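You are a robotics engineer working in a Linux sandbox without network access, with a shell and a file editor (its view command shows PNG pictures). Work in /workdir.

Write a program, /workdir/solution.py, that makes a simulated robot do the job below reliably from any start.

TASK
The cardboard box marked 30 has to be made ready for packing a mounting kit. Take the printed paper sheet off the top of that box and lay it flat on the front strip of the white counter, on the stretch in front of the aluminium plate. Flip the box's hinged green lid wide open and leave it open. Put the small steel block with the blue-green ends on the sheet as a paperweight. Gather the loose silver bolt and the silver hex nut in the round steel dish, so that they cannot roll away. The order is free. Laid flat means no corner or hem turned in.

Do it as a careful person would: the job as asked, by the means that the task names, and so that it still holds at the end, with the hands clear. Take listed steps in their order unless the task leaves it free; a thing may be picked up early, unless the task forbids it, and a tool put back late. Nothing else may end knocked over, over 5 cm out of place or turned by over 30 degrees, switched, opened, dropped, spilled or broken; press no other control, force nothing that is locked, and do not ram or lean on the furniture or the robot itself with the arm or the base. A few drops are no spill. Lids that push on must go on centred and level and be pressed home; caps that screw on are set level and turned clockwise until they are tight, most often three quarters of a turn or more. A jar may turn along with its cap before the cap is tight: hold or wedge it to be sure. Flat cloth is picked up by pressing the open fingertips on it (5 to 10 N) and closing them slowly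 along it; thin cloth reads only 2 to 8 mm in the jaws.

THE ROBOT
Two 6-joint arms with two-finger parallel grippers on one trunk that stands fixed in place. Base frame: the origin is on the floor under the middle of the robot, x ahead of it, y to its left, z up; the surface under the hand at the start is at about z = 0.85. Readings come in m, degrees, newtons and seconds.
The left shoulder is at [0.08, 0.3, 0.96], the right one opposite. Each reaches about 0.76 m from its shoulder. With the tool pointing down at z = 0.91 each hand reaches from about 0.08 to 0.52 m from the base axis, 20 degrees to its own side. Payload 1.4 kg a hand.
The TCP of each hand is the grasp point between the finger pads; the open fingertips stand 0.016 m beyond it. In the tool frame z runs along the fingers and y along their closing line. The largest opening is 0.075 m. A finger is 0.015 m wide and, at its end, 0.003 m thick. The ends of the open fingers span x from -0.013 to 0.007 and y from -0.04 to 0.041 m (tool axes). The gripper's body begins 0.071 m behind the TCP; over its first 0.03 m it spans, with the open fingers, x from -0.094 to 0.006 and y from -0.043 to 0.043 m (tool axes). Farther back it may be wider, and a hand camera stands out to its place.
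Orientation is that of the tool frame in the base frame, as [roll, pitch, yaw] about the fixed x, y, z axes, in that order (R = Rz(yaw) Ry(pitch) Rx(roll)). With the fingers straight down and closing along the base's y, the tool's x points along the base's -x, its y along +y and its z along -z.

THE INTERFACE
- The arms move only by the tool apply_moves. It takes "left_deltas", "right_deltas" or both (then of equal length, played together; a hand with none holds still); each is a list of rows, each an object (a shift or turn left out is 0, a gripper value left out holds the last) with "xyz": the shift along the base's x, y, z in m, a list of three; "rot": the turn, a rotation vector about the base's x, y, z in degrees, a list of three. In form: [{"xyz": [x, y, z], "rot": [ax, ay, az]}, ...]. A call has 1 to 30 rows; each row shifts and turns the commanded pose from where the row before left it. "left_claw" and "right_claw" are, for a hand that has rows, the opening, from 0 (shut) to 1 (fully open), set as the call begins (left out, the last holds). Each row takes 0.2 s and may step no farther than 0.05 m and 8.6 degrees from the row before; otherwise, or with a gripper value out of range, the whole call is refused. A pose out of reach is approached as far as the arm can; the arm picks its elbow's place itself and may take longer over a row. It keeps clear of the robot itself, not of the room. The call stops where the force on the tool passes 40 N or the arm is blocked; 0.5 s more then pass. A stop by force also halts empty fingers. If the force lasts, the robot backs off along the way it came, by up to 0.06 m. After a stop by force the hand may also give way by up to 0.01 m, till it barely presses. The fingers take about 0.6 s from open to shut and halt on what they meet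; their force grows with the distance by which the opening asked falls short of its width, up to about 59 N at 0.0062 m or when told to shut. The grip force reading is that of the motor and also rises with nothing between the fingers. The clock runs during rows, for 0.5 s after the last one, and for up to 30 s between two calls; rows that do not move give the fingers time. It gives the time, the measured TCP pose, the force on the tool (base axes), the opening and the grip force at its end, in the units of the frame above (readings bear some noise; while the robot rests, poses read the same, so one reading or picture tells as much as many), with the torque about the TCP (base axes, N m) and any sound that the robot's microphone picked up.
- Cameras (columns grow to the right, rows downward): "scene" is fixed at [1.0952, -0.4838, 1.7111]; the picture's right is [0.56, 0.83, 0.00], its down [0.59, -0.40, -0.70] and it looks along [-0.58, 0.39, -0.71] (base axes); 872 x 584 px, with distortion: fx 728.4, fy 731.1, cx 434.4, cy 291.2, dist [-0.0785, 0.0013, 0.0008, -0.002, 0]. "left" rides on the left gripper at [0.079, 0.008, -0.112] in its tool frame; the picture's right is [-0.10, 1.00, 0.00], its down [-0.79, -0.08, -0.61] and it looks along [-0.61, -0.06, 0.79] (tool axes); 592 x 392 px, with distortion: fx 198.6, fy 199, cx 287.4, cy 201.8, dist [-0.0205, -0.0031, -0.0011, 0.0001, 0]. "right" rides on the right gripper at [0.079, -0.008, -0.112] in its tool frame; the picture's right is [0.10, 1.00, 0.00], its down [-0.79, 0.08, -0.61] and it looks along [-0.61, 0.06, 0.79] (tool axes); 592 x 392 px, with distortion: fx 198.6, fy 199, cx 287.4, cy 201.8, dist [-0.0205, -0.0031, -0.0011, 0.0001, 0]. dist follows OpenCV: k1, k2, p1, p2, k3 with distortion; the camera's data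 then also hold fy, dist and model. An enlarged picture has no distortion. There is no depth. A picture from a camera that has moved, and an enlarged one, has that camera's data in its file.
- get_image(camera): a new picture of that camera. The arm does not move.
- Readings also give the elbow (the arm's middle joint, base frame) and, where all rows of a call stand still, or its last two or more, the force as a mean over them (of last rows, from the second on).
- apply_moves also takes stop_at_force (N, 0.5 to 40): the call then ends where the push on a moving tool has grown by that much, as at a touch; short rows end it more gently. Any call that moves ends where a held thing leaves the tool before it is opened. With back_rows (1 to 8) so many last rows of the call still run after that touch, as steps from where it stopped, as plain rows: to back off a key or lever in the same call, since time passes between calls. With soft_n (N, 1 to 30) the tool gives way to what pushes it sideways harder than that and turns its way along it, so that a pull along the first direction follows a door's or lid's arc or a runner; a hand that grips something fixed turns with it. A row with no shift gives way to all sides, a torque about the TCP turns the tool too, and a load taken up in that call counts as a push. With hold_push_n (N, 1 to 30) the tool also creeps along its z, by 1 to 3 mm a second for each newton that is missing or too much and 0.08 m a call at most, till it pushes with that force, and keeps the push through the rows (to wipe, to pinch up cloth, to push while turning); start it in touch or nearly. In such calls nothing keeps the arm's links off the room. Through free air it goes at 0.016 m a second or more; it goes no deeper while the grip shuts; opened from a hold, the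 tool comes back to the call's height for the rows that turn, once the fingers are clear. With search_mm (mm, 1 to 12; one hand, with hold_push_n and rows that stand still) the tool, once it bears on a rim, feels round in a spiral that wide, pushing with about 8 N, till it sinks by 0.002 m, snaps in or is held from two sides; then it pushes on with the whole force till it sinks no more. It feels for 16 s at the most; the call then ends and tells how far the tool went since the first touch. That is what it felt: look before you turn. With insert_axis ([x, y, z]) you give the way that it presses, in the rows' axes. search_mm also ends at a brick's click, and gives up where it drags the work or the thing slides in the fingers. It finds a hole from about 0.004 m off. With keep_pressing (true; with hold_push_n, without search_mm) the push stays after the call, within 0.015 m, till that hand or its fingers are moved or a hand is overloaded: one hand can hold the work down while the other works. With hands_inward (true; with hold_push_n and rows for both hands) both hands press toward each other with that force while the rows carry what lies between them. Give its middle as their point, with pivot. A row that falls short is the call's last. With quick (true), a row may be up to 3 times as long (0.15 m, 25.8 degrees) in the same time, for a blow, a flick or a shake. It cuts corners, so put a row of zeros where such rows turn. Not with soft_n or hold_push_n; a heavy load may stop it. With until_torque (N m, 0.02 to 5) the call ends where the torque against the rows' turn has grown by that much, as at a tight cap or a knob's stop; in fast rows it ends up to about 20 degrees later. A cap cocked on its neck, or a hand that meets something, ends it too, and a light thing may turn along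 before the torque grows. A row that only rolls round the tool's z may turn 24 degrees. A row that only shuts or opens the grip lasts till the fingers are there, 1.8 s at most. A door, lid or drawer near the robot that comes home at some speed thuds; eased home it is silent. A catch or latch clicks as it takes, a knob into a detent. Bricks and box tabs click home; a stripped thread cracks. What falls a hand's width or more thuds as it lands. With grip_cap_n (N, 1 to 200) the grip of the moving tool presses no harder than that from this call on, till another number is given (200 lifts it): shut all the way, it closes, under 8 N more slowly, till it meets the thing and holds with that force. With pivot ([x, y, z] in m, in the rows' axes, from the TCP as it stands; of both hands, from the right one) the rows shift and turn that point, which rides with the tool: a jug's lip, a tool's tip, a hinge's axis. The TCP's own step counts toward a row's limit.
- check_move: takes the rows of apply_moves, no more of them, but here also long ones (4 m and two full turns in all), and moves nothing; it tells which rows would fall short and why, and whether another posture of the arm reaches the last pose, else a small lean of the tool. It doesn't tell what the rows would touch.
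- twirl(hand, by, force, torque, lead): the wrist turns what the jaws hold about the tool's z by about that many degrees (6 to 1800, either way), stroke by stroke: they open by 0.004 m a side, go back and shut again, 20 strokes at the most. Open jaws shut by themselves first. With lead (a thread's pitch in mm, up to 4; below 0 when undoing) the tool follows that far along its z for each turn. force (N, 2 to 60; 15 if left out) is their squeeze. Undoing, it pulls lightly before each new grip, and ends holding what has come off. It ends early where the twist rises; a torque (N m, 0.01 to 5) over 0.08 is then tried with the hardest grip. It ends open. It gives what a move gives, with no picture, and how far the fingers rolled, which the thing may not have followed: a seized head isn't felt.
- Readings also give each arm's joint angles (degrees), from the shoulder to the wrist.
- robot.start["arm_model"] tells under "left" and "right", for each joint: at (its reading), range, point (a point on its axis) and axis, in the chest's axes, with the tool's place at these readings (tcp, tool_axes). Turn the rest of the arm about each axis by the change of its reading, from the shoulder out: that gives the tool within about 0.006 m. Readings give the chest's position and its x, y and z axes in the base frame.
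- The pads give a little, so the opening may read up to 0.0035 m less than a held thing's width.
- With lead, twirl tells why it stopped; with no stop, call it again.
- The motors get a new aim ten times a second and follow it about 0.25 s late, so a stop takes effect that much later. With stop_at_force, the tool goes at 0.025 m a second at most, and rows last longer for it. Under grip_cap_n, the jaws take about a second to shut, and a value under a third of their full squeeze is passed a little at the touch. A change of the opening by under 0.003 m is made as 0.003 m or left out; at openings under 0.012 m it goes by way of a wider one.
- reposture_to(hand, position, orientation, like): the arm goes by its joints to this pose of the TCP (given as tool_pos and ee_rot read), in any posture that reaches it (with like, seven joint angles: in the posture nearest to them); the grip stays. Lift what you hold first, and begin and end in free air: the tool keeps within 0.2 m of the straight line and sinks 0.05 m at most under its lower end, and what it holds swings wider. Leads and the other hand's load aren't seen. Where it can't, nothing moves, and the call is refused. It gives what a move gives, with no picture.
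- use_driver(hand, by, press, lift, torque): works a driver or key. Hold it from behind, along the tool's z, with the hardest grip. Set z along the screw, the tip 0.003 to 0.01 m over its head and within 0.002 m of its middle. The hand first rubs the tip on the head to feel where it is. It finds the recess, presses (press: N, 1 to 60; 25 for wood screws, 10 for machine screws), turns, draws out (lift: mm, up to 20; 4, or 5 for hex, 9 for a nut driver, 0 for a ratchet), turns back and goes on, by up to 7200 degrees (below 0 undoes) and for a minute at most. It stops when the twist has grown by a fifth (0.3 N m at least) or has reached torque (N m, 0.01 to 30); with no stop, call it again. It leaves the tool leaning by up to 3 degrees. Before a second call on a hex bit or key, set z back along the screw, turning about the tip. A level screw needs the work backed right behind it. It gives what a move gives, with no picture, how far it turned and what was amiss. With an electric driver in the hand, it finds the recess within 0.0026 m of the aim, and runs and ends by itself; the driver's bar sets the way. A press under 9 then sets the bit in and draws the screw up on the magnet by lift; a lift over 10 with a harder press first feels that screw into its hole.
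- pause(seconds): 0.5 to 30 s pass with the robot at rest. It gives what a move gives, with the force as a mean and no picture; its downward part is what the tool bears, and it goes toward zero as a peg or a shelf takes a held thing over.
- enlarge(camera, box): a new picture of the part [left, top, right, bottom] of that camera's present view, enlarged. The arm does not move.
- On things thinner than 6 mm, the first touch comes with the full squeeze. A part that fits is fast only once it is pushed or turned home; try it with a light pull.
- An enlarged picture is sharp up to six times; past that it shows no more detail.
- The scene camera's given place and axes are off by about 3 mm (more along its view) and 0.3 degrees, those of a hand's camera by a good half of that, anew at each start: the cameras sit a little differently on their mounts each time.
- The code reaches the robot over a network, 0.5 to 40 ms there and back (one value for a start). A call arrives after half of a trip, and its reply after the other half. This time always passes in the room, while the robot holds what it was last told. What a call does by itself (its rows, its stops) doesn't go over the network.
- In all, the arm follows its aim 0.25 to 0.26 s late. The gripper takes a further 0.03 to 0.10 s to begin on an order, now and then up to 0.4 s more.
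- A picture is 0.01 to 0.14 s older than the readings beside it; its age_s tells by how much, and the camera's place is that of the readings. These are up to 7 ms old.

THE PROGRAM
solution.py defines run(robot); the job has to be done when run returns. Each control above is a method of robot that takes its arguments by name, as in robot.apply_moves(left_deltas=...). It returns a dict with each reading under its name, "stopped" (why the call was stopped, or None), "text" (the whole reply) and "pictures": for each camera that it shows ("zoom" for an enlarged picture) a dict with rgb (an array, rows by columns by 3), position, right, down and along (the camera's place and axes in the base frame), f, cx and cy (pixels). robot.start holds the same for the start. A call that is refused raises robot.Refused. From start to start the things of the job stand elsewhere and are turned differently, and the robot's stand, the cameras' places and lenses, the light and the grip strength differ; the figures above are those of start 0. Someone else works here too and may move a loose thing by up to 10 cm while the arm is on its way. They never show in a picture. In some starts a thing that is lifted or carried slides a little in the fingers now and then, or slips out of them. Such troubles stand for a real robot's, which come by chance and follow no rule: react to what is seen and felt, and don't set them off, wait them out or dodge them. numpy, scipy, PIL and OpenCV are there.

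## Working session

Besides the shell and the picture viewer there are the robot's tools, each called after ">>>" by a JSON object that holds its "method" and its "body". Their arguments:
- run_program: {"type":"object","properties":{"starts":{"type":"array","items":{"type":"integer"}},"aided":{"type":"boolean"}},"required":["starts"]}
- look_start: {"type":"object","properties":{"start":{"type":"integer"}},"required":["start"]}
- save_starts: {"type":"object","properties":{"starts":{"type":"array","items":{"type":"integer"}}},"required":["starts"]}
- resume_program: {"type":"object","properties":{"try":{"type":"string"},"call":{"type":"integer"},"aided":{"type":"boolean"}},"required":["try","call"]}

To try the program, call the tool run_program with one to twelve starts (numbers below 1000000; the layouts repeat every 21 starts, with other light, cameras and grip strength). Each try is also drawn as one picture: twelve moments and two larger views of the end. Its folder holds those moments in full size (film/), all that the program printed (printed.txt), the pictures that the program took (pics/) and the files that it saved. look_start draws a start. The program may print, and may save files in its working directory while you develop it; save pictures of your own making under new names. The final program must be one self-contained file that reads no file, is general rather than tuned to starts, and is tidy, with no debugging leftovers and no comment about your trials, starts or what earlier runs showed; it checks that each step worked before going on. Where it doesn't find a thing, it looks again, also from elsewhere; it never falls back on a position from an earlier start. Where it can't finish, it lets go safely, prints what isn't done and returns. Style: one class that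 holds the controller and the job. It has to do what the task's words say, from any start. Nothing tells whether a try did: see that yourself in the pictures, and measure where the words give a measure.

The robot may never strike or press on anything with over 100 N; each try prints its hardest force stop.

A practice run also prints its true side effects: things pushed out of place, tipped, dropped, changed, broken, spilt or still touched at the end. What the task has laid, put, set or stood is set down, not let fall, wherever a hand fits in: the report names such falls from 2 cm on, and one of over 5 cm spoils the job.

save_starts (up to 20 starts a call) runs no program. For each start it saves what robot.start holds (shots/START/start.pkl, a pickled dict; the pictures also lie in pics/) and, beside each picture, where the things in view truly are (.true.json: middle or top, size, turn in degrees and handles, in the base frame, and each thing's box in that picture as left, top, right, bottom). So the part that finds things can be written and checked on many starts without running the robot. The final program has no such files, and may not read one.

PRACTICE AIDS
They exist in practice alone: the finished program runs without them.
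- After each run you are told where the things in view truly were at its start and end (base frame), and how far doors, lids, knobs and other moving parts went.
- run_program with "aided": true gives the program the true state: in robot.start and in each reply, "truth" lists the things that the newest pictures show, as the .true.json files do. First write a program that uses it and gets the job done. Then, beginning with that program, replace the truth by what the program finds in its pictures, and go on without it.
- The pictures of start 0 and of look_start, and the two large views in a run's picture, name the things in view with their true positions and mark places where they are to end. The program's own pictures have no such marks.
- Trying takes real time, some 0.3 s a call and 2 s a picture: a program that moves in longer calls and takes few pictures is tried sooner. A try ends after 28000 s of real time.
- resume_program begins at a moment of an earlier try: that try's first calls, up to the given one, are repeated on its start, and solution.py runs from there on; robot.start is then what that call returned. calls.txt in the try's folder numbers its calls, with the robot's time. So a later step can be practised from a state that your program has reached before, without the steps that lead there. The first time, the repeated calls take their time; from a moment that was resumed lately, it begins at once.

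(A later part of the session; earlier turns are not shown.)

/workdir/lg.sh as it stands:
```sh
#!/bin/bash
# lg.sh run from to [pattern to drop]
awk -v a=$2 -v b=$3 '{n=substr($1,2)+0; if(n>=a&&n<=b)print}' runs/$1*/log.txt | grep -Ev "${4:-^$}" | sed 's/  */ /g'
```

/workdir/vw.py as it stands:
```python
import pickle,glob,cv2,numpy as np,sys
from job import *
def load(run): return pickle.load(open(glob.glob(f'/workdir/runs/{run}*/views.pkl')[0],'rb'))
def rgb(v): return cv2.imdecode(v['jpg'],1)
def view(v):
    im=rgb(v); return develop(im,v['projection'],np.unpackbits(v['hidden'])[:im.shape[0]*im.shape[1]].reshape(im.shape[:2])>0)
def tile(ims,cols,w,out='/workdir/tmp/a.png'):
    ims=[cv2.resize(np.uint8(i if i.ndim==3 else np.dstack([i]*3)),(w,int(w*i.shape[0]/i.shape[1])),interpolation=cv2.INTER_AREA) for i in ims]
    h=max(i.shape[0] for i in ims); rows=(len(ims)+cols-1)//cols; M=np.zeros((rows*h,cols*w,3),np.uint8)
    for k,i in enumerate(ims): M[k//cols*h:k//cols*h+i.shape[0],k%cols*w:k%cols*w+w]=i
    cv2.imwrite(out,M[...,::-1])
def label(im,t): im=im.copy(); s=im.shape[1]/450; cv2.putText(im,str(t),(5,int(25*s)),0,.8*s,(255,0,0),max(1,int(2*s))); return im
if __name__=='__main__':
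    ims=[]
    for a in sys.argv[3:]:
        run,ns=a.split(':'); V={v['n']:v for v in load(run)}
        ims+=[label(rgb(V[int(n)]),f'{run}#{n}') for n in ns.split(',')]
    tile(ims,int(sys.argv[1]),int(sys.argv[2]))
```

>>> {"method": "run_program", "body": {"starts": [110,112,114,108,109,111], "aided": true}}

```text
start 110: the program ran to its end; ended at 394 s after 285 calls; force stops 0; side effects: none; picture: runs/047_start110/film.png
truly, at the start (base frame, m): printed paper sheet middle [0.695, 0.195, 0.918], its own corners [[0.641, 0.278, 0.918], [0.642, 0.113, 0.92], [0.749, 0.113, 0.918], [0.748, 0.278, 0.919]], 100% lying open; counter front strip top [0.455, 0.22, 0.85], turned -90.0 degrees; white cardboard box lid middle [0.691, 0.195, 0.916], turned to -0.0 degrees (shut 0.0, open 165.0); small sample block middle [0.386, 0.466, 0.859], turned -134.0 degrees; bolt middle [0.551, -0.058, 0.859], turned -2.0 degrees; parts dish top [0.409, -0.15, 0.864], turned -153.0 degrees; nut middle [0.416, 0.101, 0.854], turned 49.0 degrees; steel parts dish middle [0.409, -0.15, 0.871], turned -153.0 degrees; grey laptop network plug middle [0.645, -0.377, 0.862], turned 1.0 degrees; demo flyer middle [0.435, -0.58, 0.85], its own corners [[0.35, -0.677, 0.85], [0.498, -0.692, 0.85], [0.52, -0.483, 0.85], [0.372, -0.468, 0.85]], 100% lying open; grey laptop ctrl key middle [0.672, -0.412, 0.873], slid to -0.0 (shut 0.0, open 0.002); grey laptop fn key middle [0.672, -0.432, 0.873], slid to -0.0 (shut 0.0, open 0.002); right top drawer middle [0.539, -0.52, 0.708], slid to 0.0 (shut 0.0, open 0.42); grey laptop menu key middle [0.673, -0.45, 0.873], slid to -0.0 (shut 0.0, open 0.002); white cardboard box middle [0.696, 0.195, 0.886],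 turned -90.0 degrees; grey laptop shift key middle [0.69, -0.421, 0.873], slid to -0.0 (shut 0.0, open 0.002)
truly, at the end (base frame, m): printed paper sheet middle [0.48, 0.169, 0.85], its own corners [[0.422, 0.249, 0.85], [0.43, 0.084, 0.852], [0.537, 0.089, 0.85], [0.529, 0.254, 0.851]], 100% lying open; counter front strip top [0.455, 0.22, 0.85], turned -90.0 degrees; white cardboard box lid middle [0.819, 0.197, 0.935], turned to 165.0 degrees (shut 0.0, open 165.0); small sample block middle [0.484, 0.171, 0.86], turned 180.0 degrees; bolt middle [0.404, -0.137, 0.873], turned 3.0 degrees; parts dish top [0.409, -0.15, 0.864], turned -153.0 degrees; nut middle [0.407, -0.174, 0.868], turned 48.0 degrees; steel parts dish middle [0.409, -0.15, 0.871], turned -153.0 degrees; demo flyer middle [0.435, -0.58, 0.85], its own corners [[0.35, -0.677, 0.85], [0.498, -0.692, 0.85], [0.52, -0.483, 0.85], [0.372, -0.468, 0.85]], 100% lying open; grey laptop network plug middle [0.645, -0.377, 0.862], turned 1.0 degrees; grey laptop ctrl key middle [0.672, -0.412, 0.873], slid to -0.0 (shut 0.0, open 0.002); grey laptop fn key middle [0.672, -0.432, 0.873], slid to -0.0 (shut 0.0, open 0.002); grey laptop menu key middle [0.673, -0.45, 0.873], slid to -0.0 (shut 0.0, open 0.002); grey laptop alt key middle [0.673, -0.468, 0.873], slid to -0.0 (shut 0.0, open 0.002)
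truly, parts that move: white cardboard box lid turns from 0 (shut) to 165 (open) degrees: -0 at the start, -0 to 165 on the way, 165 at the end; grey laptop ctrl key slides from 0 (shut) to 2 (open) mm: -0 at the start, -0 to -0 on the way, -0 at the end; grey laptop fn key slides from 0 (shut) to 2 (open) mm: -0 at the start, -0 to -0 on the way, -0 at the end; right top drawer slides from 0 (shut) to 420 (open) mm: 0 at the start, 0 to 0 on the way, 0 at the end; grey laptop menu key slides from 0 (shut) to 2 (open) mm: -0 at the start, -0 to -0 on the way, -0 at the end; grey laptop shift key slides from 0 (shut) to 2 (open) mm: -0 at the start, -0 to -0 on the way, -0 at the end; grey laptop alt key slides from 0 (shut) to 2 (open) mm: -0 at the start, -0 to -0 on the way, -0 at the end; grey laptop Z key slides from 0 (shut) to 2 (open) mm: -0 at the start, -0 to -0 on the way, -0 at the end
A15
#166 Starting a step afresh: injected slip.
#180 Starting a step afresh: the box is not where it was.
#285 The job is done.

start 112: the program ran to its end; ended at 370 s after 279 calls; force stops 5, the hardest at 40 N; side effects: none; picture: runs/047_start112/film.png
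truly, at the start (base frame, m): printed paper sheet middle [0.645, 0.045, 0.918], its own corners [[0.591, 0.128, 0.918], [0.592, -0.037, 0.92], [0.699, -0.037, 0.918], [0.698, 0.128, 0.919]], 100% lying open; counter front strip top [0.405, 0.07, 0.85], turned -90.0 degrees; white cardboard box lid middle [0.641, 0.045, 0.916], turned to -0.0 degrees (shut 0.0, open 165.0); small sample block middle [0.402, 0.396, 0.859], turned -55.0 degrees; bolt middle [0.507, -0.149, 0.859], turned -157.0 degrees; parts dish top [0.352, -0.192, 0.864], turned -112.0 degrees; nut middle [0.531, -0.082, 0.854], turned -131.0 degrees; steel parts dish middle [0.352, -0.192, 0.871], turned -112.0 degrees; grey laptop network plug middle [0.595, -0.527, 0.862], turned 1.0 degrees; suction tool middle [0.67, -0.192, 1.026], turned 87.0 degrees; dark laptop ctrl key middle [0.668, 0.31, 0.868], slid to -0.0 (shut 0.0, open 0.002); dark laptop left key middle [0.669, 0.292, 0.868], slid to -0.0 (shut 0.0, open 0.002); dark laptop alt key middle [0.668, 0.327, 0.868], slid to -0.0 (shut 0.0, open 0.002); dark laptop up key middle [0.67, 0.274, 0.868], slid to -0.0 (shut 0.0, open 0.002); dark laptop down key middle [0.67, 0.256, 0.868], slid to -0.0 (shut 0.0, open 0.002); dark laptop right key middle [0.671, 0.238, 0.868], slid to -0.0 (shut 0.0, open 0.002)
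truly, at the end (base frame, m): printed paper sheet middle [0.458, 0.033, 0.85], its own corners [[0.403, 0.115, 0.85], [0.405, -0.05, 0.852], [0.512, -0.049, 0.85], [0.51, 0.116, 0.851]], 100% lying open; counter front strip top [0.405, 0.07, 0.85], turned -90.0 degrees; white cardboard box lid middle [0.762, 0.045, 0.942], turned to 156.8 degrees (shut 0.0, open 165.0); small sample block middle [0.454, 0.006, 0.86], turned -78.0 degrees; bolt middle [0.355, -0.177, 0.873], turned 169.0 degrees; parts dish top [0.352, -0.192, 0.864], turned -112.0 degrees; nut middle [0.531, -0.082, 0.854], turned -131.0 degrees; white cardboard box middle [0.653, 0.044, 0.886], turned -89.0 degrees; large guide block middle [0.653, 0.044, 0.876], turned -87.0 degrees; steel parts dish middle [0.352, -0.192, 0.871], turned -112.0 degrees; suction tool middle [0.67, -0.192, 1.026], turned 87.0 degrees; brass round connector middle [0.799, -0.045, 0.863], turned 1.0 degrees; silver round connector middle [0.818, -0.046, 0.863], turned -5.0 degrees; touch probe tool middle [0.745, -0.198, 1.032], turned 87.0 degrees; dark laptop right key middle [0.671, 0.238, 0.868], slid to -0.0 (shut 0.0, open 0.002); dark laptop end key middle [0.69, 0.239, 0.868], slid to -0.0 (shut 0.0, open 0.002)
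truly, parts that move: white cardboard box lid turns from 0 (shut) to 165 (open) degrees: -0 at the start, -0 to 156.8 on the way, 156.8 at the end; dark laptop ctrl key slides from 0 (shut) to 2 (open) mm: -0 at the start, -0 to -0 on the way, -0 at the end; dark laptop left key slides from 0 (shut) to 2 (open) mm: -0 at the start, -0 to -0 on the way, -0 at the end; dark laptop alt key slides from 0 (shut) to 2 (open) mm: -0 at the start, -0 to -0 on the way, -0 at the end; dark laptop up key slides from 0 (shut) to 2 (open) mm: -0 at the start, -0 to -0 on the way, -0 at the end; dark laptop down key slides from 0 (shut) to 2 (open) mm: -0 at the start, -0 to -0 on the way, -0 at the end; dark laptop right key slides from 0 (shut) to 2 (open) mm: -0 at the start, -0 to -0 on the way, -0 at the end; grey laptop ctrl key slides from 0 (shut) to 2 (open) mm: -0 at the start, -0 to -0 on the way, -0 at the end
A35
#19 Starting a step afresh: the bolt is not where it was.
#71 Starting a step afresh: the nut has been moved.
#86 Starting a step afresh: the nut has been moved.
#89 Starting a step afresh: the right hand was stopped (stopped in row 1 (right hand): the force on the tool passed its limit at 40 N (the readings are from after the stop); the commanded pose is now the measured one).
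#104 Starting a step afresh: the nut has been moved.
#114 STEP nut False t=142 real=263
#174 Starting a step afresh: injected slip.
#279 Starting a step afresh: the nut has been moved.
dev abort

start 114: the program ran to its end; ended at 355 s after 274 calls; force stops 0; side effects: none; picture: runs/047_start114/film.png
truly, at the start (base frame, m): printed paper sheet middle [0.695, -0.105, 0.918], its own corners [[0.641, -0.022, 0.918], [0.642, -0.187, 0.92], [0.749, -0.187, 0.918], [0.748, -0.022, 0.919]], 100% lying open; counter front strip top [0.455, -0.08, 0.85], turned -90.0 degrees; white cardboard box lid middle [0.691, -0.105, 0.916], turned to -0.0 degrees (shut 0.0, open 165.0); small sample block middle [0.376, 0.193, 0.859], turned -26.0 degrees; bolt middle [0.472, -0.295, 0.859], turned -50.0 degrees; parts dish top [0.463, -0.477, 0.864], turned -113.0 degrees; nut middle [0.513, -0.231, 0.854], turned -127.0 degrees; steel parts dish middle [0.463, -0.477, 0.871], turned -113.0 degrees; dark laptop menu key middle [0.712, 0.316, 0.868], slid to -0.0 (shut 0.0, open 0.002); dark laptop alt key middle [0.713, 0.298, 0.868], slid to -0.0 (shut 0.0, open 0.002); dark laptop fn key middle [0.712, 0.334, 0.868], slid to -0.0 (shut 0.0, open 0.002); dark laptop ctrl key middle [0.711, 0.354, 0.868], slid to -0.0 (shut 0.0, open 0.002); dark laptop network plug middle [0.705, 0.394, 0.86], turned 2.0 degrees; dark laptop space key middle [0.715, 0.238, 0.868], slid to -0.0 (shut 0.0, open 0.002); dark laptop Z key middle [0.731, 0.317, 0.868], slid to -0.0 (shut 0.0, open 0.002); dark laptop X key middle [0.732, 0.299, 0.868], slid to -0.0 (shut 0.0, open 0.002)
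truly, at the end (base frame, m): printed paper sheet middle [0.494, -0.128, 0.85], its own corners [[0.456, -0.037, 0.85], [0.427, -0.2, 0.852], [0.533, -0.218, 0.85], [0.561, -0.056, 0.851]], 100% lying open; counter front strip top [0.455, -0.08, 0.85], turned -90.0 degrees; white cardboard box lid middle [0.819, -0.104, 0.935], turned to 165.0 degrees (shut 0.0, open 165.0); small sample block middle [0.49, -0.106, 0.86], turned -52.0 degrees; bolt middle [0.475, -0.466, 0.873], turned -73.0 degrees; parts dish top [0.463, -0.477, 0.864], turned -113.0 degrees; nut middle [0.435, -0.482, 0.868], turned 173.0 degrees; steel parts dish middle [0.463, -0.477, 0.871], turned -113.0 degrees
truly, parts that move: white cardboard box lid turns from 0 (shut) to 165 (open) degrees: -0 at the start, -0 to 165 on the way, 165 at the end; dark laptop menu key slides from 0 (shut) to 2 (open) mm: -0 at the start, -0 to -0 on the way, -0 at the end; dark laptop alt key slides from 0 (shut) to 2 (open) mm: -0 at the start, -0 to -0 on the way, -0 at the end; dark laptop fn key slides from 0 (shut) to 2 (open) mm: -0 at the start, -0 to -0 on the way, -0 at the end; dark laptop ctrl key slides from 0 (shut) to 2 (open) mm: -0 at the start, -0 to -0 on the way, -0 at the end; dark laptop space key slides from 0 (shut) to 2 (open) mm: -0 at the start, -0 to -0 on the way, -0 at the end; dark laptop Z key slides from 0 (shut) to 2 (open) mm: -0 at the start, -0 to -0 on the way, -0 at the end; dark laptop X key slides from 0 (shut) to 2 (open) mm: -0 at the start, -0 to -0 on the way, -0 at the end
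A60
#146 Starting a step afresh: injected slip.
#274 The job is done.

start 108: the program ran to its end; ended at 348 s after 276 calls; force stops 0; side effects: none; picture: runs/047_start108/film.png
truly, at the start (base frame, m): printed paper sheet middle [0.645, 0.045, 0.918], its own corners [[0.591, 0.128, 0.918], [0.592, -0.037, 0.92], [0.699, -0.037, 0.918], [0.698, 0.128, 0.919]], 100% lying open; counter front strip top [0.405, 0.07, 0.85], turned -90.0 degrees; white cardboard box lid middle [0.641, 0.045, 0.916], turned to -0.0 degrees (shut 0.0, open 165.0); small sample block middle [0.378, 0.216, 0.859], turned -42.0 degrees; bolt middle [0.521, -0.194, 0.859], turned 98.0 degrees; parts dish top [0.355, -0.207, 0.864], turned -71.0 degrees; nut middle [0.536, 0.037, 0.854], turned 74.0 degrees; steel parts dish middle [0.355, -0.207, 0.871], turned -71.0 degrees; grey laptop network plug middle [0.595, -0.527, 0.862], turned 1.0 degrees; suction tool middle [0.67, -0.192, 1.026], turned 87.0 degrees; dark laptop ctrl key middle [0.668, 0.31, 0.868], slid to -0.0 (shut 0.0, open 0.002); dark laptop alt key middle [0.668, 0.327, 0.868], slid to -0.0 (shut 0.0, open 0.002); dark laptop left key middle [0.669, 0.292, 0.868], slid to -0.0 (shut 0.0, open 0.002); dark laptop up key middle [0.67, 0.274, 0.868], slid to -0.0 (shut 0.0, open 0.002); dark laptop down key middle [0.67, 0.256, 0.868], slid to -0.0 (shut 0.0, open 0.002); dark laptop space key middle [0.665, 0.388, 0.868], slid to -0.0 (shut 0.0, open 0.002)
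truly, at the end (base frame, m): printed paper sheet middle [0.452, 0.033, 0.85], its own corners [[0.398, 0.115, 0.85], [0.399, -0.05, 0.852], [0.506, -0.049, 0.85], [0.505, 0.116, 0.851]], 100% lying open; counter front strip top [0.405, 0.07, 0.85], turned -90.0 degrees; white cardboard box lid middle [0.769, 0.048, 0.935], turned to 165.0 degrees (shut 0.0, open 165.0); small sample block middle [0.449, 0.033, 0.86], turned -59.0 degrees; bolt middle [0.366, -0.2, 0.873], turned 106.0 degrees; parts dish top [0.355, -0.207, 0.864], turned -71.0 degrees; nut middle [0.329, -0.211, 0.868], turned 41.0 degrees; steel parts dish middle [0.355, -0.207, 0.871], turned -71.0 degrees; grey laptop network plug middle [0.595, -0.527, 0.862], turned 1.0 degrees; demo flyer middle [0.385, -0.73, 0.85], its own corners [[0.3, -0.827, 0.85], [0.448, -0.842, 0.85], [0.47, -0.633, 0.85], [0.322, -0.618, 0.85]], 100% lying open; dark laptop space key middle [0.665, 0.388, 0.868], slid to -0.0 (shut 0.0, open 0.002); dark laptop alt key middle [0.668, 0.327, 0.868], slid to -0.0 (shut 0.0, open 0.002); dark laptop ctrl key middle [0.668, 0.31, 0.868], slid to -0.0 (shut 0.0, open 0.002); grey laptop ctrl key middle [0.622, -0.562, 0.873], slid to -0.0 (shut 0.0, open 0.002); dark laptop alt key middle [0.663, 0.448, 0.868], slid to -0.0 (shut 0.0, open 0.002); dark laptop left key middle [0.669, 0.292, 0.868], slid to -0.0 (shut 0.0, open 0.002)
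truly, parts that move: white cardboard box lid turns from 0 (shut) to 165 (open) degrees: -0 at the start, -0 to 165 on the way, 165 at the end; dark laptop ctrl key slides from 0 (shut) to 2 (open) mm: -0 at the start, -0 to -0 on the way, -0 at the end; dark laptop alt key slides from 0 (shut) to 2 (open) mm: -0 at the start, -0 to -0 on the way, -0 at the end; dark laptop left key slides from 0 (shut) to 2 (open) mm: -0 at the start, -0 to -0 on the way, -0 at the end; dark laptop up key slides from 0 (shut) to 2 (open) mm: -0 at the start, -0 to -0 on the way, -0 at the end; dark laptop down key slides from 0 (shut) to 2 (open) mm: -0 at the start, -0 to -0 on the way, -0 at the end; dark laptop space key slides from 0 (shut) to 2 (open) mm: -0 at the start, -0 to -0 on the way, -0 at the end; grey laptop ctrl key slides from 0 (shut) to 2 (open) mm: -0 at the start, -0 to -0 on the way, -0 at the end
A110
#175 Starting a step afresh: injected slip.
#276 The job is done.

start 109: the program ran to its end; ended at 299 s after 242 calls; force stops 0; side effects: none; picture: runs/047_start109/film.png
truly, at the start (base frame, m): printed paper sheet middle [0.695, 0.145, 0.918], its own corners [[0.641, 0.228, 0.918], [0.642, 0.063, 0.92], [0.749, 0.063, 0.918], [0.748, 0.228, 0.919]], 100% lying open; counter front strip top [0.455, 0.17, 0.85], turned -90.0 degrees; white cardboard box lid middle [0.691, 0.145, 0.916], turned to -0.0 degrees (shut 0.0, open 165.0); small sample block middle [0.56, 0.416, 0.859], turned -39.0 degrees; bolt middle [0.582, -0.058, 0.859], turned 21.0 degrees; parts dish top [0.411, -0.057, 0.864], turned -135.0 degrees; nut middle [0.437, 0.114, 0.854], turned -60.0 degrees; steel parts dish middle [0.411, -0.057, 0.871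], turned -135.0 degrees; grey laptop network plug middle [0.645, -0.427, 0.862], turned 1.0 degrees; grey laptop ctrl key middle [0.672, -0.462, 0.873], slid to -0.0 (shut 0.0, open 0.002); dark laptop right key middle [0.721, 0.338, 0.868], slid to -0.0 (shut 0.0, open 0.002); dark laptop down key middle [0.72, 0.356, 0.868], slid to -0.0 (shut 0.0, open 0.002); grey laptop fn key middle [0.672, -0.482, 0.873], slid to -0.0 (shut 0.0, open 0.002); dark laptop up key middle [0.72, 0.374, 0.868], slid to -0.0 (shut 0.0, open 0.002); demo flyer middle [0.435, -0.63, 0.85], its own corners [[0.35, -0.727, 0.85], [0.498, -0.742, 0.85], [0.52, -0.533, 0.85], [0.372, -0.518, 0.85]], 100% lying open; white cardboard box middle [0.696, 0.145, 0.886], turned -90.0 degrees
truly, at the end (base frame, m): printed paper sheet middle [0.472, 0.125, 0.85], its own corners [[0.413, 0.203, 0.85], [0.425, 0.039, 0.852], [0.531, 0.046, 0.85], [0.52, 0.211, 0.851]], 100% lying open; counter front strip top [0.455, 0.17, 0.85], turned -90.0 degrees; white cardboard box lid middle [0.821, 0.147, 0.935], turned to 165.0 degrees (shut 0.0, open 165.0); small sample block middle [0.463, 0.121, 0.86], turned -74.0 degrees; bolt middle [0.411, -0.037, 0.873], turned 31.0 degrees; parts dish top [0.411, -0.057, 0.864], turned -135.0 degrees; nut middle [0.411, -0.066, 0.868], turned -97.0 degrees; demo flyer middle [0.435, -0.63, 0.85], its own corners [[0.35, -0.727, 0.85], [0.498, -0.742, 0.85], [0.52, -0.533, 0.85], [0.372, -0.518, 0.85]], 100% lying open; steel parts dish middle [0.411, -0.057, 0.871], turned -135.0 degrees; grey laptop network plug middle [0.645, -0.427, 0.862], turned 1.0 degrees; grey laptop ctrl key middle [0.672, -0.462, 0.873], slid to -0.0 (shut 0.0, open 0.002)
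truly, parts that move: white cardboard box lid turns from 0 (shut) to 165 (open) degrees: -0 at the start, -0 to 165 on the way, 165 at the end; grey laptop ctrl key slides from 0 (shut) to 2 (open) mm: -0 at the start, -0 to -0 on the way, -0 at the end; dark laptop right key slides from 0 (shut) to 2 (open) mm: -0 at the start, -0 to -0 on the way, -0 at the end; dark laptop down key slides from 0 (shut) to 2 (open) mm: -0 at the start, -0 to -0 on the way, -0 at the end; grey laptop fn key slides from 0 (shut) to 2 (open) mm: -0 at the start, -0 to -0 on the way, -0 at the end; dark laptop up key slides from 0 (shut) to 2 (open) mm: -0 at the start, -0 to -0 on the way, -0 at the end; grey laptop shift key slides from 0 (shut) to 2 (open) mm: -0 at the start, -0 to -0 on the way, -0 at the end; grey laptop menu key slides from 0 (shut) to 2 (open) mm: -0 at the start, -0 to -0 on the way, -0 at the end
Bnut
#85 Starting a step afresh: injected slip.
#242 The job is done.

start 111: the program ran to its end; ended at 303 s after 238 calls; force stops 0; side effects: none; picture: runs/047_start111/film.png
truly, at the start (base frame, m): printed paper sheet middle [0.645, 0.045, 0.918], its own corners [[0.591, 0.128, 0.918], [0.592, -0.037, 0.92], [0.699, -0.037, 0.918], [0.698, 0.128, 0.919]], 100% lying open; counter front strip top [0.405, 0.07, 0.85], turned -90.0 degrees; white cardboard box lid middle [0.641, 0.045, 0.916], turned to -0.0 degrees (shut 0.0, open 165.0); small sample block middle [0.467, 0.219, 0.859], turned -86.0 degrees; bolt middle [0.513, -0.278, 0.859], turned -9.0 degrees; parts dish top [0.337, -0.105, 0.864], turned 166.0 degrees; nut middle [0.539, -0.147, 0.854], turned 93.0 degrees; steel parts dish middle [0.337, -0.105,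 0.871], turned 166.0 degrees; dark laptop ctrl key middle [0.668, 0.31, 0.868], slid to -0.0 (shut 0.0, open 0.002); dark laptop left key middle [0.669, 0.292, 0.868], slid to -0.0 (shut 0.0, open 0.002); dark laptop alt key middle [0.668, 0.327, 0.868], slid to -0.0 (shut 0.0, open 0.002); dark laptop up key middle [0.67, 0.274, 0.868], slid to -0.0 (shut 0.0, open 0.002); dark laptop down key middle [0.67, 0.256, 0.868], slid to -0.0 (shut 0.0, open 0.002); dark laptop right key middle [0.671, 0.238, 0.868], slid to -0.0 (shut 0.0, open 0.002); dark laptop space key middle [0.665, 0.388, 0.868], slid to -0.0 (shut 0.0, open 0.002); dark laptop slash key middle [0.687, 0.306, 0.868], slid to -0.0 (shut 0.0, open 0.002)
truly, at the end (base frame, m): printed paper sheet middle [0.449, 0.056, 0.85], its own corners [[0.397, 0.139, 0.85], [0.395, -0.026, 0.852], [0.502, -0.027, 0.85], [0.504, 0.138, 0.851]], 100% lying open; counter front strip top [0.405, 0.07, 0.85], turned -90.0 degrees; white cardboard box lid middle [0.769, 0.047, 0.935], turned to 165.0 degrees (shut 0.0, open 165.0); small sample block middle [0.455, 0.066, 0.86], turned -106.0 degrees; bolt middle [0.343, -0.126, 0.873], turned 32.0 degrees; parts dish top [0.337, -0.105, 0.864], turned 166.0 degrees; nut middle [0.339, -0.084, 0.868], turned 116.0 degrees; steel parts dish middle [0.337, -0.105, 0.871], turned 166.0 degrees; grey laptop network plug middle [0.595, -0.527, 0.862], turned 1.0 degrees; demo flyer middle [0.385, -0.73, 0.85], its own corners [[0.3, -0.827, 0.85], [0.448, -0.842, 0.85], [0.47, -0.633, 0.85], [0.322, -0.618, 0.85]], 100% lying open; dark laptop space key middle [0.665, 0.388, 0.868], slid to -0.0 (shut 0.0, open 0.002); dark laptop alt key middle [0.668, 0.327, 0.868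], slid to -0.0 (shut 0.0, open 0.002); suction tool middle [0.67, -0.192, 1.026], turned 87.0 degrees; dark laptop ctrl key middle [0.668, 0.31, 0.868], slid to -0.0 (shut 0.0, open 0.002); grey laptop ctrl key middle [0.622, -0.562, 0.873], slid to -0.0 (shut 0.0, open 0.002); dark laptop alt key middle [0.663, 0.448, 0.868], slid to -0.0 (shut 0.0, open 0.002)
truly, parts that move: white cardboard box lid turns from 0 (shut) to 165 (open) degrees: -0 at the start, -0 to 165 on the way, 165 at the end; dark laptop ctrl key slides from 0 (shut) to 2 (open) mm: -0 at the start, -0 to -0 on the way, -0 at the end; dark laptop left key slides from 0 (shut) to 2 (open) mm: -0 at the start, -0 to -0 on the way, -0 at the end; dark laptop alt key slides from 0 (shut) to 2 (open) mm: -0 at the start, -0 to -0 on the way, -0 at the end; dark laptop up key slides from 0 (shut) to 2 (open) mm: -0 at the start, -0 to -0 on the way, -0 at the end; dark laptop down key slides from 0 (shut) to 2 (open) mm: -0 at the start, -0 to -0 on the way, -0 at the end; dark laptop right key slides from 0 (shut) to 2 (open) mm: -0 at the start, -0 to -0 on the way, -0 at the end; dark laptop space key slides from 0 (shut) to 2 (open) mm: -0 at the start, -0 to -0 on the way, -0 at the end
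Cbolt
#238 The job is done.
```

```bash
cd /workdir; ./lg.sh 047_start112 56 116 | cut -c1-190; python3 vw.py 3 560 047_start112:$(./lg.sh 047_start112 56 105 | grep 'glimpse right' | awk '{print substr($1,2)}' | head -6 | paste -sd,)
```

```text
#56 set_down r aim [360 -169 928] at 356.4 -169.7 921.0 rot [-0.2 0.6 -0.1] op 20.5 F [ 1 -1 -4]
#57 glimpse right bolt 0.04 0.86 [359 -169 864] -10 | true ('[355 -177 873]', 169.0)
#58 withdraw r aim [360 -169 958] at 357.6 -169.4 950.9 rot [-0.2 0.6 -0.1] op 20.5 F [-2 -2 -4]
#59 withdraw r aim [360 -169 988] at 358.7 -169.2 981.5 rot [-0.1 0.4 -0.1] op 20.5 F [ 0 -1 -2]
#60 travel r aim [270 -360 1030] at 269.0 -360.4 1029.4 rot [-0.1 0.1 -0.4] op 20.5 F [ 2 -1 1]
#61 glimpse scene dish 0.11 0.61 [349 -202 892] 0 | true ('[352 -192 871]', -112.0)
#61 STEP bolt True t=80 real=156
#62 glimpse scene dish 0.11 0.61 [349 -202 892] 0 | true ('[352 -192 871]', -112.0)
#63 glimpse scene nut 0.19 0.44 [659 224 850] 0; 0.31 [632 140 850] 0; 0.27 [650 141 850] 0 | true ('[531 -82 854]', -131.0)
#64 glimpse scene nut 0.19 0.93 [526 -91 850] 0; 0.40 [629 -269 850] 0; 0.39 [661 -275 850] 0 | true ('[531 -82 854]', -131.0)
#65 glimpse scene nut 0.19 0.33 [418 383 850] 0; 0.33 [397 368 850] 0; 0.29 [397 414 850] 0 | true ('[531 -82 854]', -131.0)
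#66 glimpse scene nut 0.015 0.89 [527 -90 850] 0 | true ('[531 -82 854]', -131.0)
#66 grasp nut right [524 -93 867] tilt 20 lean 0 yaw -135 cost 44
#67 travel r aim [524 -93 937] at 524.2 -95.1 939.3 rot [ 0.7 -0.7 -0.4] op 44.5 F [-8 -3 -2]
#68 straddle r aim [524 -93 895] at 523.7 -94.3 887.6 rot [ 0. 0.8 -0.3] op 44.5 F [7 3 1]
#69 glimpse right nut 0.04 0.82 [547 -54 850] 0 | true ('[531 -82 854]', -131.0)
#70 straddle r aim [544 -57 895] at 546.0 -57.4 900.7 rot [ 1.2 -1.3 0.3] op 44.5 F [-12 -6 -2]
#71 glimpse right nut 0.04 0.55 [574 -35 850] 0 | true ('[531 -82 854]', -131.0)
#71 Starting a step afresh: the nut has been moved.
#72 withdraw r aim [552 -55 913] at 551.8 -54.6 913.2 rot [0. 0. 0.] op 44.5 F [-16 -9 -1]
#73 withdraw r aim [547 -59 903] at 547.0 -58.6 903.3 rot [0. 0. 0.] op 44.5 F [-18 -8 -2]
#75 travel r aim [270 -360 1030] at 265.0 -359.1 1023.9 rot [0.8 1.3 0.8] op 44.5 F [2 0 2]
#76 glimpse scene dish 0.11 0.62 [349 -202 892] 0 | true ('[352 -192 871]', -112.0)
#77 glimpse scene nut 0.03 | true ('[531 -82 854]', -131.0)
#78 glimpse scene nut 0.19 0.46 [659 227 850] 0; 0.29 [632 140 850] 0; 0.26 [650 141 850] 0 | true ('[531 -82 854]', -131.0)
#79 glimpse scene nut 0.19 0.94 [526 -91 850] 0; 0.38 [629 -271 850] 0; 0.36 [569 -272 850] 0 | true ('[531 -82 854]', -131.0)
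#80 glimpse scene nut 0.19 0.35 [395 366 850] 0; 0.32 [418 383 850] 0; 0.27 [397 414 850] 0 | true ('[531 -82 854]', -131.0)
#81 glimpse scene nut 0.015 0.91 [527 -90 850] 0 | true ('[531 -82 854]', -131.0)
#81 grasp nut right [524 -93 867] tilt 20 lean 0 yaw -135 cost 44
#82 travel r aim [524 -93 937] at 522.8 -97.9 939.5 rot [ 0. -0.7 -1.5] op 44.5 F [-8 -3 -3]
#83 straddle r aim [524 -93 895] at 522.2 -97.8 888.5 rot [-0.6 0.8 -1.5] op 44.5 F [12 6 1]
#84 glimpse right nut 0.04 0.75 [547 -55 850] 0 | true ('[531 -82 854]', -131.0)
#85 straddle r aim [544 -58 895] at 545.6 -60.6 895.8 rot [ 0.6 -0.8 -0.8] op 44.5 F [7 4 7]
#86 glimpse right nut 0.04 0.58 [567 -42 850] 0 | true ('[531 -82 854]', -131.0)
#86 Starting a step afresh: the nut has been moved.
#87 withdraw r aim [551 -58 923] at 551.4 -57.6 922.8 rot [0. 0. 0.] op 44.5 F [-12 -5 -3]
#88 withdraw r aim [550 -58 918] at 549.6 -57.9 917.6 rot [0. 0. 0.] op 44.5 F [-29 -14 -12]
#89 travel r aim [547 -60 898] at 547.3 -59.7 898.4 rot [0. 0. 0.] op 44.5 F [6 4 0]
#89 Starting a step afresh: the right hand was stopped (stopped in row 1 (right hand): the force on the tool passed its limit at 40 N (the readings are from after the stop); the commanded po
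#90 withdraw r aim [541 -63 894] at 540.7 -62.7 894.1 rot [0. 0. 0.] op 44.5 F [ 2 1 -1]
#91 withdraw r aim [541 -62 885] at 541.4 -62.3 885.1 rot [0. 0. 0.] op 44.5 F [-2 0 -3]
#93 travel r aim [270 -360 1030] at 269.7 -357.9 1042.0 rot [-0.1 -0.3 0.6] op 44.5 F [2 0 3]
#94 glimpse scene dish 0.11 0.62 [349 -202 892] 0 | true ('[352 -192 871]', -112.0)
#95 glimpse scene nut 0.03 | true ('[531 -82 854]', -131.0)
#96 glimpse scene nut 0.19 0.51 [659 227 850] 0; 0.31 [631 140 850] 0; 0.25 [650 141 850] 0 | true ('[531 -82 854]', -131.0)
#97 glimpse scene nut 0.19 0.91 [526 -91 850] 0; 0.38 [629 -271 850] 0; 0.37 [661 -275 850] 0 | true ('[531 -82 854]', -131.0)
#98 glimpse scene nut 0.19 0.41 [398 368 850] 0; 0.33 [418 383 850] 0; 0.27 [370 402 850] 0 | true ('[531 -82 854]', -131.0)
#99 glimpse scene nut 0.015 0.89 [527 -90 850] 0 | true ('[531 -82 854]', -131.0)
#99 grasp nut right [524 -93 867] tilt 20 lean 0 yaw -135 cost 44
#100 travel r aim [524 -93 937] at 525.5 -95.8 938.3 rot [ 0.2 -1.2 -1.3] op 44.5 F [-8 -3 -3]
#101 straddle r aim [524 -93 895] at 523.4 -95.9 886.9 rot [-0.4 0.3 -1.2] op 44.5 F [12 4 1]
#102 glimpse right nut 0.04 0.78 [548 -54 850] 0 | true ('[531 -82 854]', -131.0)
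#103 straddle r aim [545 -57 895] at 547.9 -57.3 900.9 rot [ 0.9 -1.8 -0.6] op 44.5 F [-11 -6 -3]
#104 glimpse right nut 0.04 0.62 [573 -37 850] 0 | true ('[531 -82 854]', -131.0)
#104 Starting a step afresh: the nut has been moved.
#105 withdraw r aim [559 -53 924] at 558.7 -52.7 924.3 rot [0. 0. 0.] op 44.5 F [-7 -4 0]
#106 withdraw r aim [550 -58 903] at 549.5 -57.8 903.2 rot [0. 0. 0.] op 44.5 F [10 5 0]
#108 travel r aim [270 -360 1030] at 274.9 -358.2 1042.5 rot [-0.7 -0.8 0.9] op 44.5 F [2 1 2]
#109 glimpse scene dish 0.11 0.62 [349 -202 892] 0 | true ('[352 -192 871]', -112.0)
#110 glimpse scene nut 0.03 | true ('[531 -82 854]', -131.0)
#111 glimpse scene nut 0.19 0.50 [658 228 850] 0; 0.31 [632 140 850] 0; 0.26 [649 257 850] 0 | true ('[531 -82 854]', -131.0)
#112 glimpse scene nut 0.19 0.90 [526 -91 850] 0; 0.38 [629 -271 850] 0; 0.36 [661 -275 850] 0 | true ('[531 -82 854]', -131.0)
#113 glimpse scene nut 0.19 0.39 [398 368 850] 0; 0.32 [418 383 850] 0; 0.29 [371 404 850] 0 | true ('[531 -82 854]', -131.0)
#114 glimpse scene nut 0.015 0.93 [527 -90 850] 0 | true ('[531 -82 854]', -131.0)
#114 STEP nut False t=142 real=263
#115 glimpse scene sheet 0.11 0.88 [642 39 918] 0; 0.36 [615 7 851] -1 | true ('[645 45 918]', None)
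#116 glimpse scene block 0.19 | true ('[402 396 859]', -55.0)
```

View /workdir/tmp/a.png

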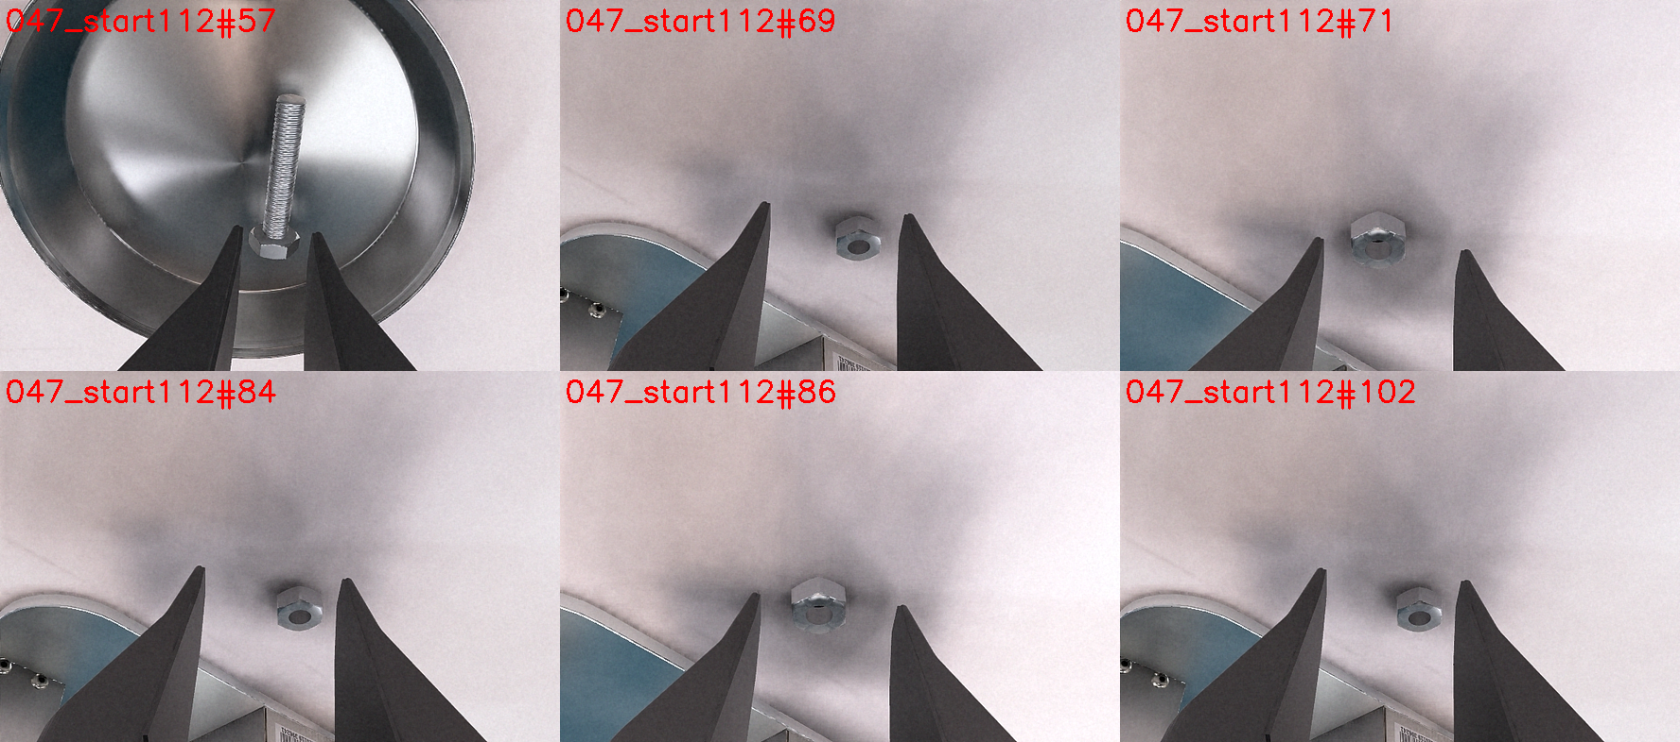

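```bash
cd /workdir && ls runs/047_start112/film; sed -n 66,92p runs/047_start112/calls.txt | paste -sd' '; ./lg.sh 047_start112 10 56 | cut -c1-150 | head -60; python3 - <<'EOF'
from vw import *
import glob
fs=sorted(glob.glob('runs/047_start112/film/*.png'))[3:7]
tile([label(cv2.imread(f)[...,::-1],f.split('/')[-1]) for f in fs],2,800)
EOF
```

```text
00_0s.png
01_20s.png
02_51s.png
03_67s.png
04_88s.png
05_122s.png
06_151s.png
07_187s.png
08_220s.png
09_266s.png
10_332s.png
11_370s.png
66 81.1 s enlarge 67 88.0 s apply_moves 68 89.4 s apply_moves 69 89.4 s enlarge 70 90.8 s apply_moves 71 90.9 s enlarge 72 91.9 s apply_moves 73 93.0 s apply_moves 74 99.6 s apply_moves 75 100.3 s apply_moves 76 100.4 s enlarge 77 100.5 s enlarge 78 100.6 s enlarge 79 100.7 s enlarge 80 100.9 s enlarge 81 101.0 s enlarge 82 107.8 s apply_moves 83 109.3 s apply_moves 84 109.4 s enlarge 85 111.0 s apply_moves 86 111.0 s enlarge 87 112.0 s apply_moves 88 112.7 s apply_moves 89 113.4 s apply_moves 90 114.4 s apply_moves 91 115.3 s apply_moves 92 121.9 s apply_moves
#10 glimpse scene dish 0.015 0.26 [647 85 892] 0 | true ('[352 -192 871]', -112.0)
#11 glimpse scene dish 0.19 0.61 [349 -204 892] 0 | true ('[352 -192 871]', -112.0)
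#12 glimpse scene dish 0.015 0.62 [349 -202 892] 0 | true ('[352 -192 871]', -112.0)
#13 glimpse scene bolt 0.19 0.54 [655 245 850] -80; 0.52 [652 140 850] -175; 0.41 [538 -70 850] -120 | true ('[507 -149 859]', -157.0)
#14 glimpse scene bolt 0.19 0.91 [505 -157 850] 25; 0.52 [587 -214 850] -115; 0.46 [514 -106 850] 50 | true ('[507 -149 859]', -157.0)
#15 glimpse scene bolt 0.19 0.52 [377 405 850] 35; 0.49 [400 372 850] 25; 0.39 [563 501 850] 90 | true ('[507 -149 859]', -157.0)
#16 glimpse scene bolt 0.015 0.91 [504 -158 850] 20 | true ('[507 -149 859]', -157.0)
#16 grasp bolt right [502 -159 867] tilt 10 lean 0 yaw -160 cost 13
#17 travel r aim [502 -159 937] at 502.1 -159.9 940.7 rot [ 0.6 -0.8 -0.2] op 40.1 F [-7 -3 -1]
#18 straddle r aim [502 -159 904] at 500.5 -160.4 895.2 rot [-0. 0.9 -0.3] op 40.1 F [8 3 0]
#19 glimpse right bolt 0.04 | true ('[466 -69 859]', -175.0)
#19 Starting a step afresh: the bolt is not where it was.
#20 withdraw r aim [502 -159 934] at 501.4 -160.2 936.2 rot [ 0.5 -0.7 -0.2] op 40.1 F [-12 -4 -4]
#21 withdraw r aim [502 -159 964] at 517.9 -155.4 967.1 rot [ 1.9 -4.9 -0.2] op 40.1 F [-7 -3 -5]
#22 travel r aim [270 -360 1030] at 270.4 -360.2 1029.9 rot [-0.1 -0.2 0.3] op 40.1 F [4 1 4]
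#23 glimpse scene dish 0.11 0.62 [349 -202 892] 0 | true ('[352 -192 871]', -112.0)
#24 glimpse scene bolt 0.19 0.81 [460 -70 850] 0; 0.57 [655 243 850] -75; 0.48 [655 140 850] -175 | true ('[463 -62 859]', -176.0)
#25 glimpse scene bolt 0.19 0.95 [460 -70 850] 5; 0.50 [586 -215 850] -110; 0.46 [514 -106 850] 50 | true ('[463 -62 859]', -176.0)
#26 glimpse scene bolt 0.19 0.52 [377 405 850] 35; 0.50 [400 372 850] 25; 0.41 [647 432 850] 90 | true ('[463 -62 859]', -176.0)
#27 glimpse scene bolt 0.015 0.81 [459 -70 850] 5 | true ('[463 -62 859]', -176.0)
#28 glimpse scene bolt 0.015 0.95 [459 -70 850] 5 | true ('[463 -62 859]', -176.0)
#28 grasp bolt right [457 -70 867] tilt 10 lean 0 yaw -175 cost 12
#29 travel r aim [457 -70 937] at 454.5 -70.3 940.0 rot [ 0.3 -0.7 -0.2] op 40.1 F [-10 -7 -4]
#30 straddle r aim [457 -70 904] at 454.5 -71.3 897.2 rot [-0.3 0.5 -0.3] op 40.1 F [4 2 1]
#31 glimpse right bolt 0.04 0.60 [475 -49 850] 180 | true ('[463 -62 859]', -176.0)
#32 straddle r aim [473 -49 904] at 471.2 -50.7 905.4 rot [ 0.3 -0.6 -0.3] op 40.1 F [-11 -6 -3]
#33 glimpse right bolt 0.04 0.89 [472 -47 850] 5 | true ('[463 -62 859]', -176.0)
#34 straddle r aim [470 -47 875] at 469.3 -49.0 872.9 rot [-0.4 0.1 -0.8] op 39.9 F [8 4 3]
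#35 touch r aim [470 -47 871] at 469.3 -48.9 872.6 rot [-0.4 -0. -0.8] op 39.9 F [9 4 4]
#36 touch r aim [470 -47 867] at 469.3 -49.2 872.6 rot [-0.3 -0.2 -0.8] op 39.9 F [8 5 5]
#37 touch r aim [470 -47 863] at 469.3 -49.1 872.3 rot [-0.2 -0.4 -0.6] op 39.9 F [10 5 6]
#38 glimpse right bolt 0.03 0.88 [465 -47 850] 5 | true ('[463 -62 859]', -176.0)
#39 pick r aim [470 -47 854] at 469.9 -44.0 866.0 rot [ 1.1 -0.9 -0.4] op 19.9 F [6 4 6]
#40 grip r aim [470 -47 854] at 470.1 -44.4 866.1 rot [ 1.2 -1. -0.5] op 8.6 F [4 3 6]
#41 pick r aim [470 -47 894] at 467.0 -46.8 895.7 rot [ 0.7 -0.2 -0.4] op 8.6 F [-11 -7 -3]
#42 travel r aim [347 -202 947] at 347.1 -201.2 943.6 rot [-0.3 0.5 -0.2] op 8.6 F [3 2 1]
#43 glimpse right dish 0.13 0.61 [359 -187 892] 0 | true ('[352 -192 871]', -112.0)
#44 set_down r aim [359 -171 936] at 355.7 -172.8 933.6 rot [ 0.2 0.4 -0.2] op 8.6 F [-3 -4 -2]
#45 set_down r aim [362 -170 917] at 362.9 -168.8 920.0 rot [ 0.4 -0.5 -0.1] op 8.6 F [ 0 -1 0]
#46 set_down r aim [360 -172 894] at 358.9 -170.1 896.4 rot [ 0.5 -0.5 -0.1] op 8.6 F [ 0 -1 2]
#47 touch r aim [360 -172 890] at 359.3 -170.3 893.0 rot [ 0.4 -0.4 -0.2] op 8.6 F [0 0 2]
#48 touch r aim [360 -172 886] at 358.8 -170.4 888.2 rot [ 0.4 -0.4 -0.2] op 8.6 F [-1 0 2]
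#49 touch r aim [360 -172 882] at 359.2 -170.2 884.1 rot [ 0.4 -0.4 -0.2] op 8.6 F [-1 0 1]
#50 touch r aim [360 -172 878] at 360.1 -170.0 879.9 rot [ 0.4 -0.4 -0.2] op 8.6 F [1 0 1]
#51 touch r aim [360 -172 874] at 359.9 -170.0 878.3 rot [ 0.4 -0.5 -0.2] op 8.6 F [1 1 3]
#52 touch r aim [360 -172 870] at 360.0 -169.9 878.0 rot [ 0.4 -0.5 -0.2] op 8.6 F [0 0 5]
#53 touch r aim [360 -172 866] at 359.9 -169.4 877.5 rot [ 0.5 -0.7 -0.2] op 8.6 F [2 1 8]
#54 relax r aim [360 -169 878] at 359.6 -169.4 878.5 rot [ 0.5 -0.7 -0.2] op 8.6 F [-5 -3 -1]
#55 grip r aim [360 -169 878] at 359.7 -169.5 878.6 rot [ 0.4 -0.7 -0.1] op 20.5 F [-2 -1 1]
#56 set_down r aim [360 -169 928] at 356.4 -169.7 921.0 rot [-0.2 0.6 -0.1] op 20.5 F [ 1 -1 -4]
```

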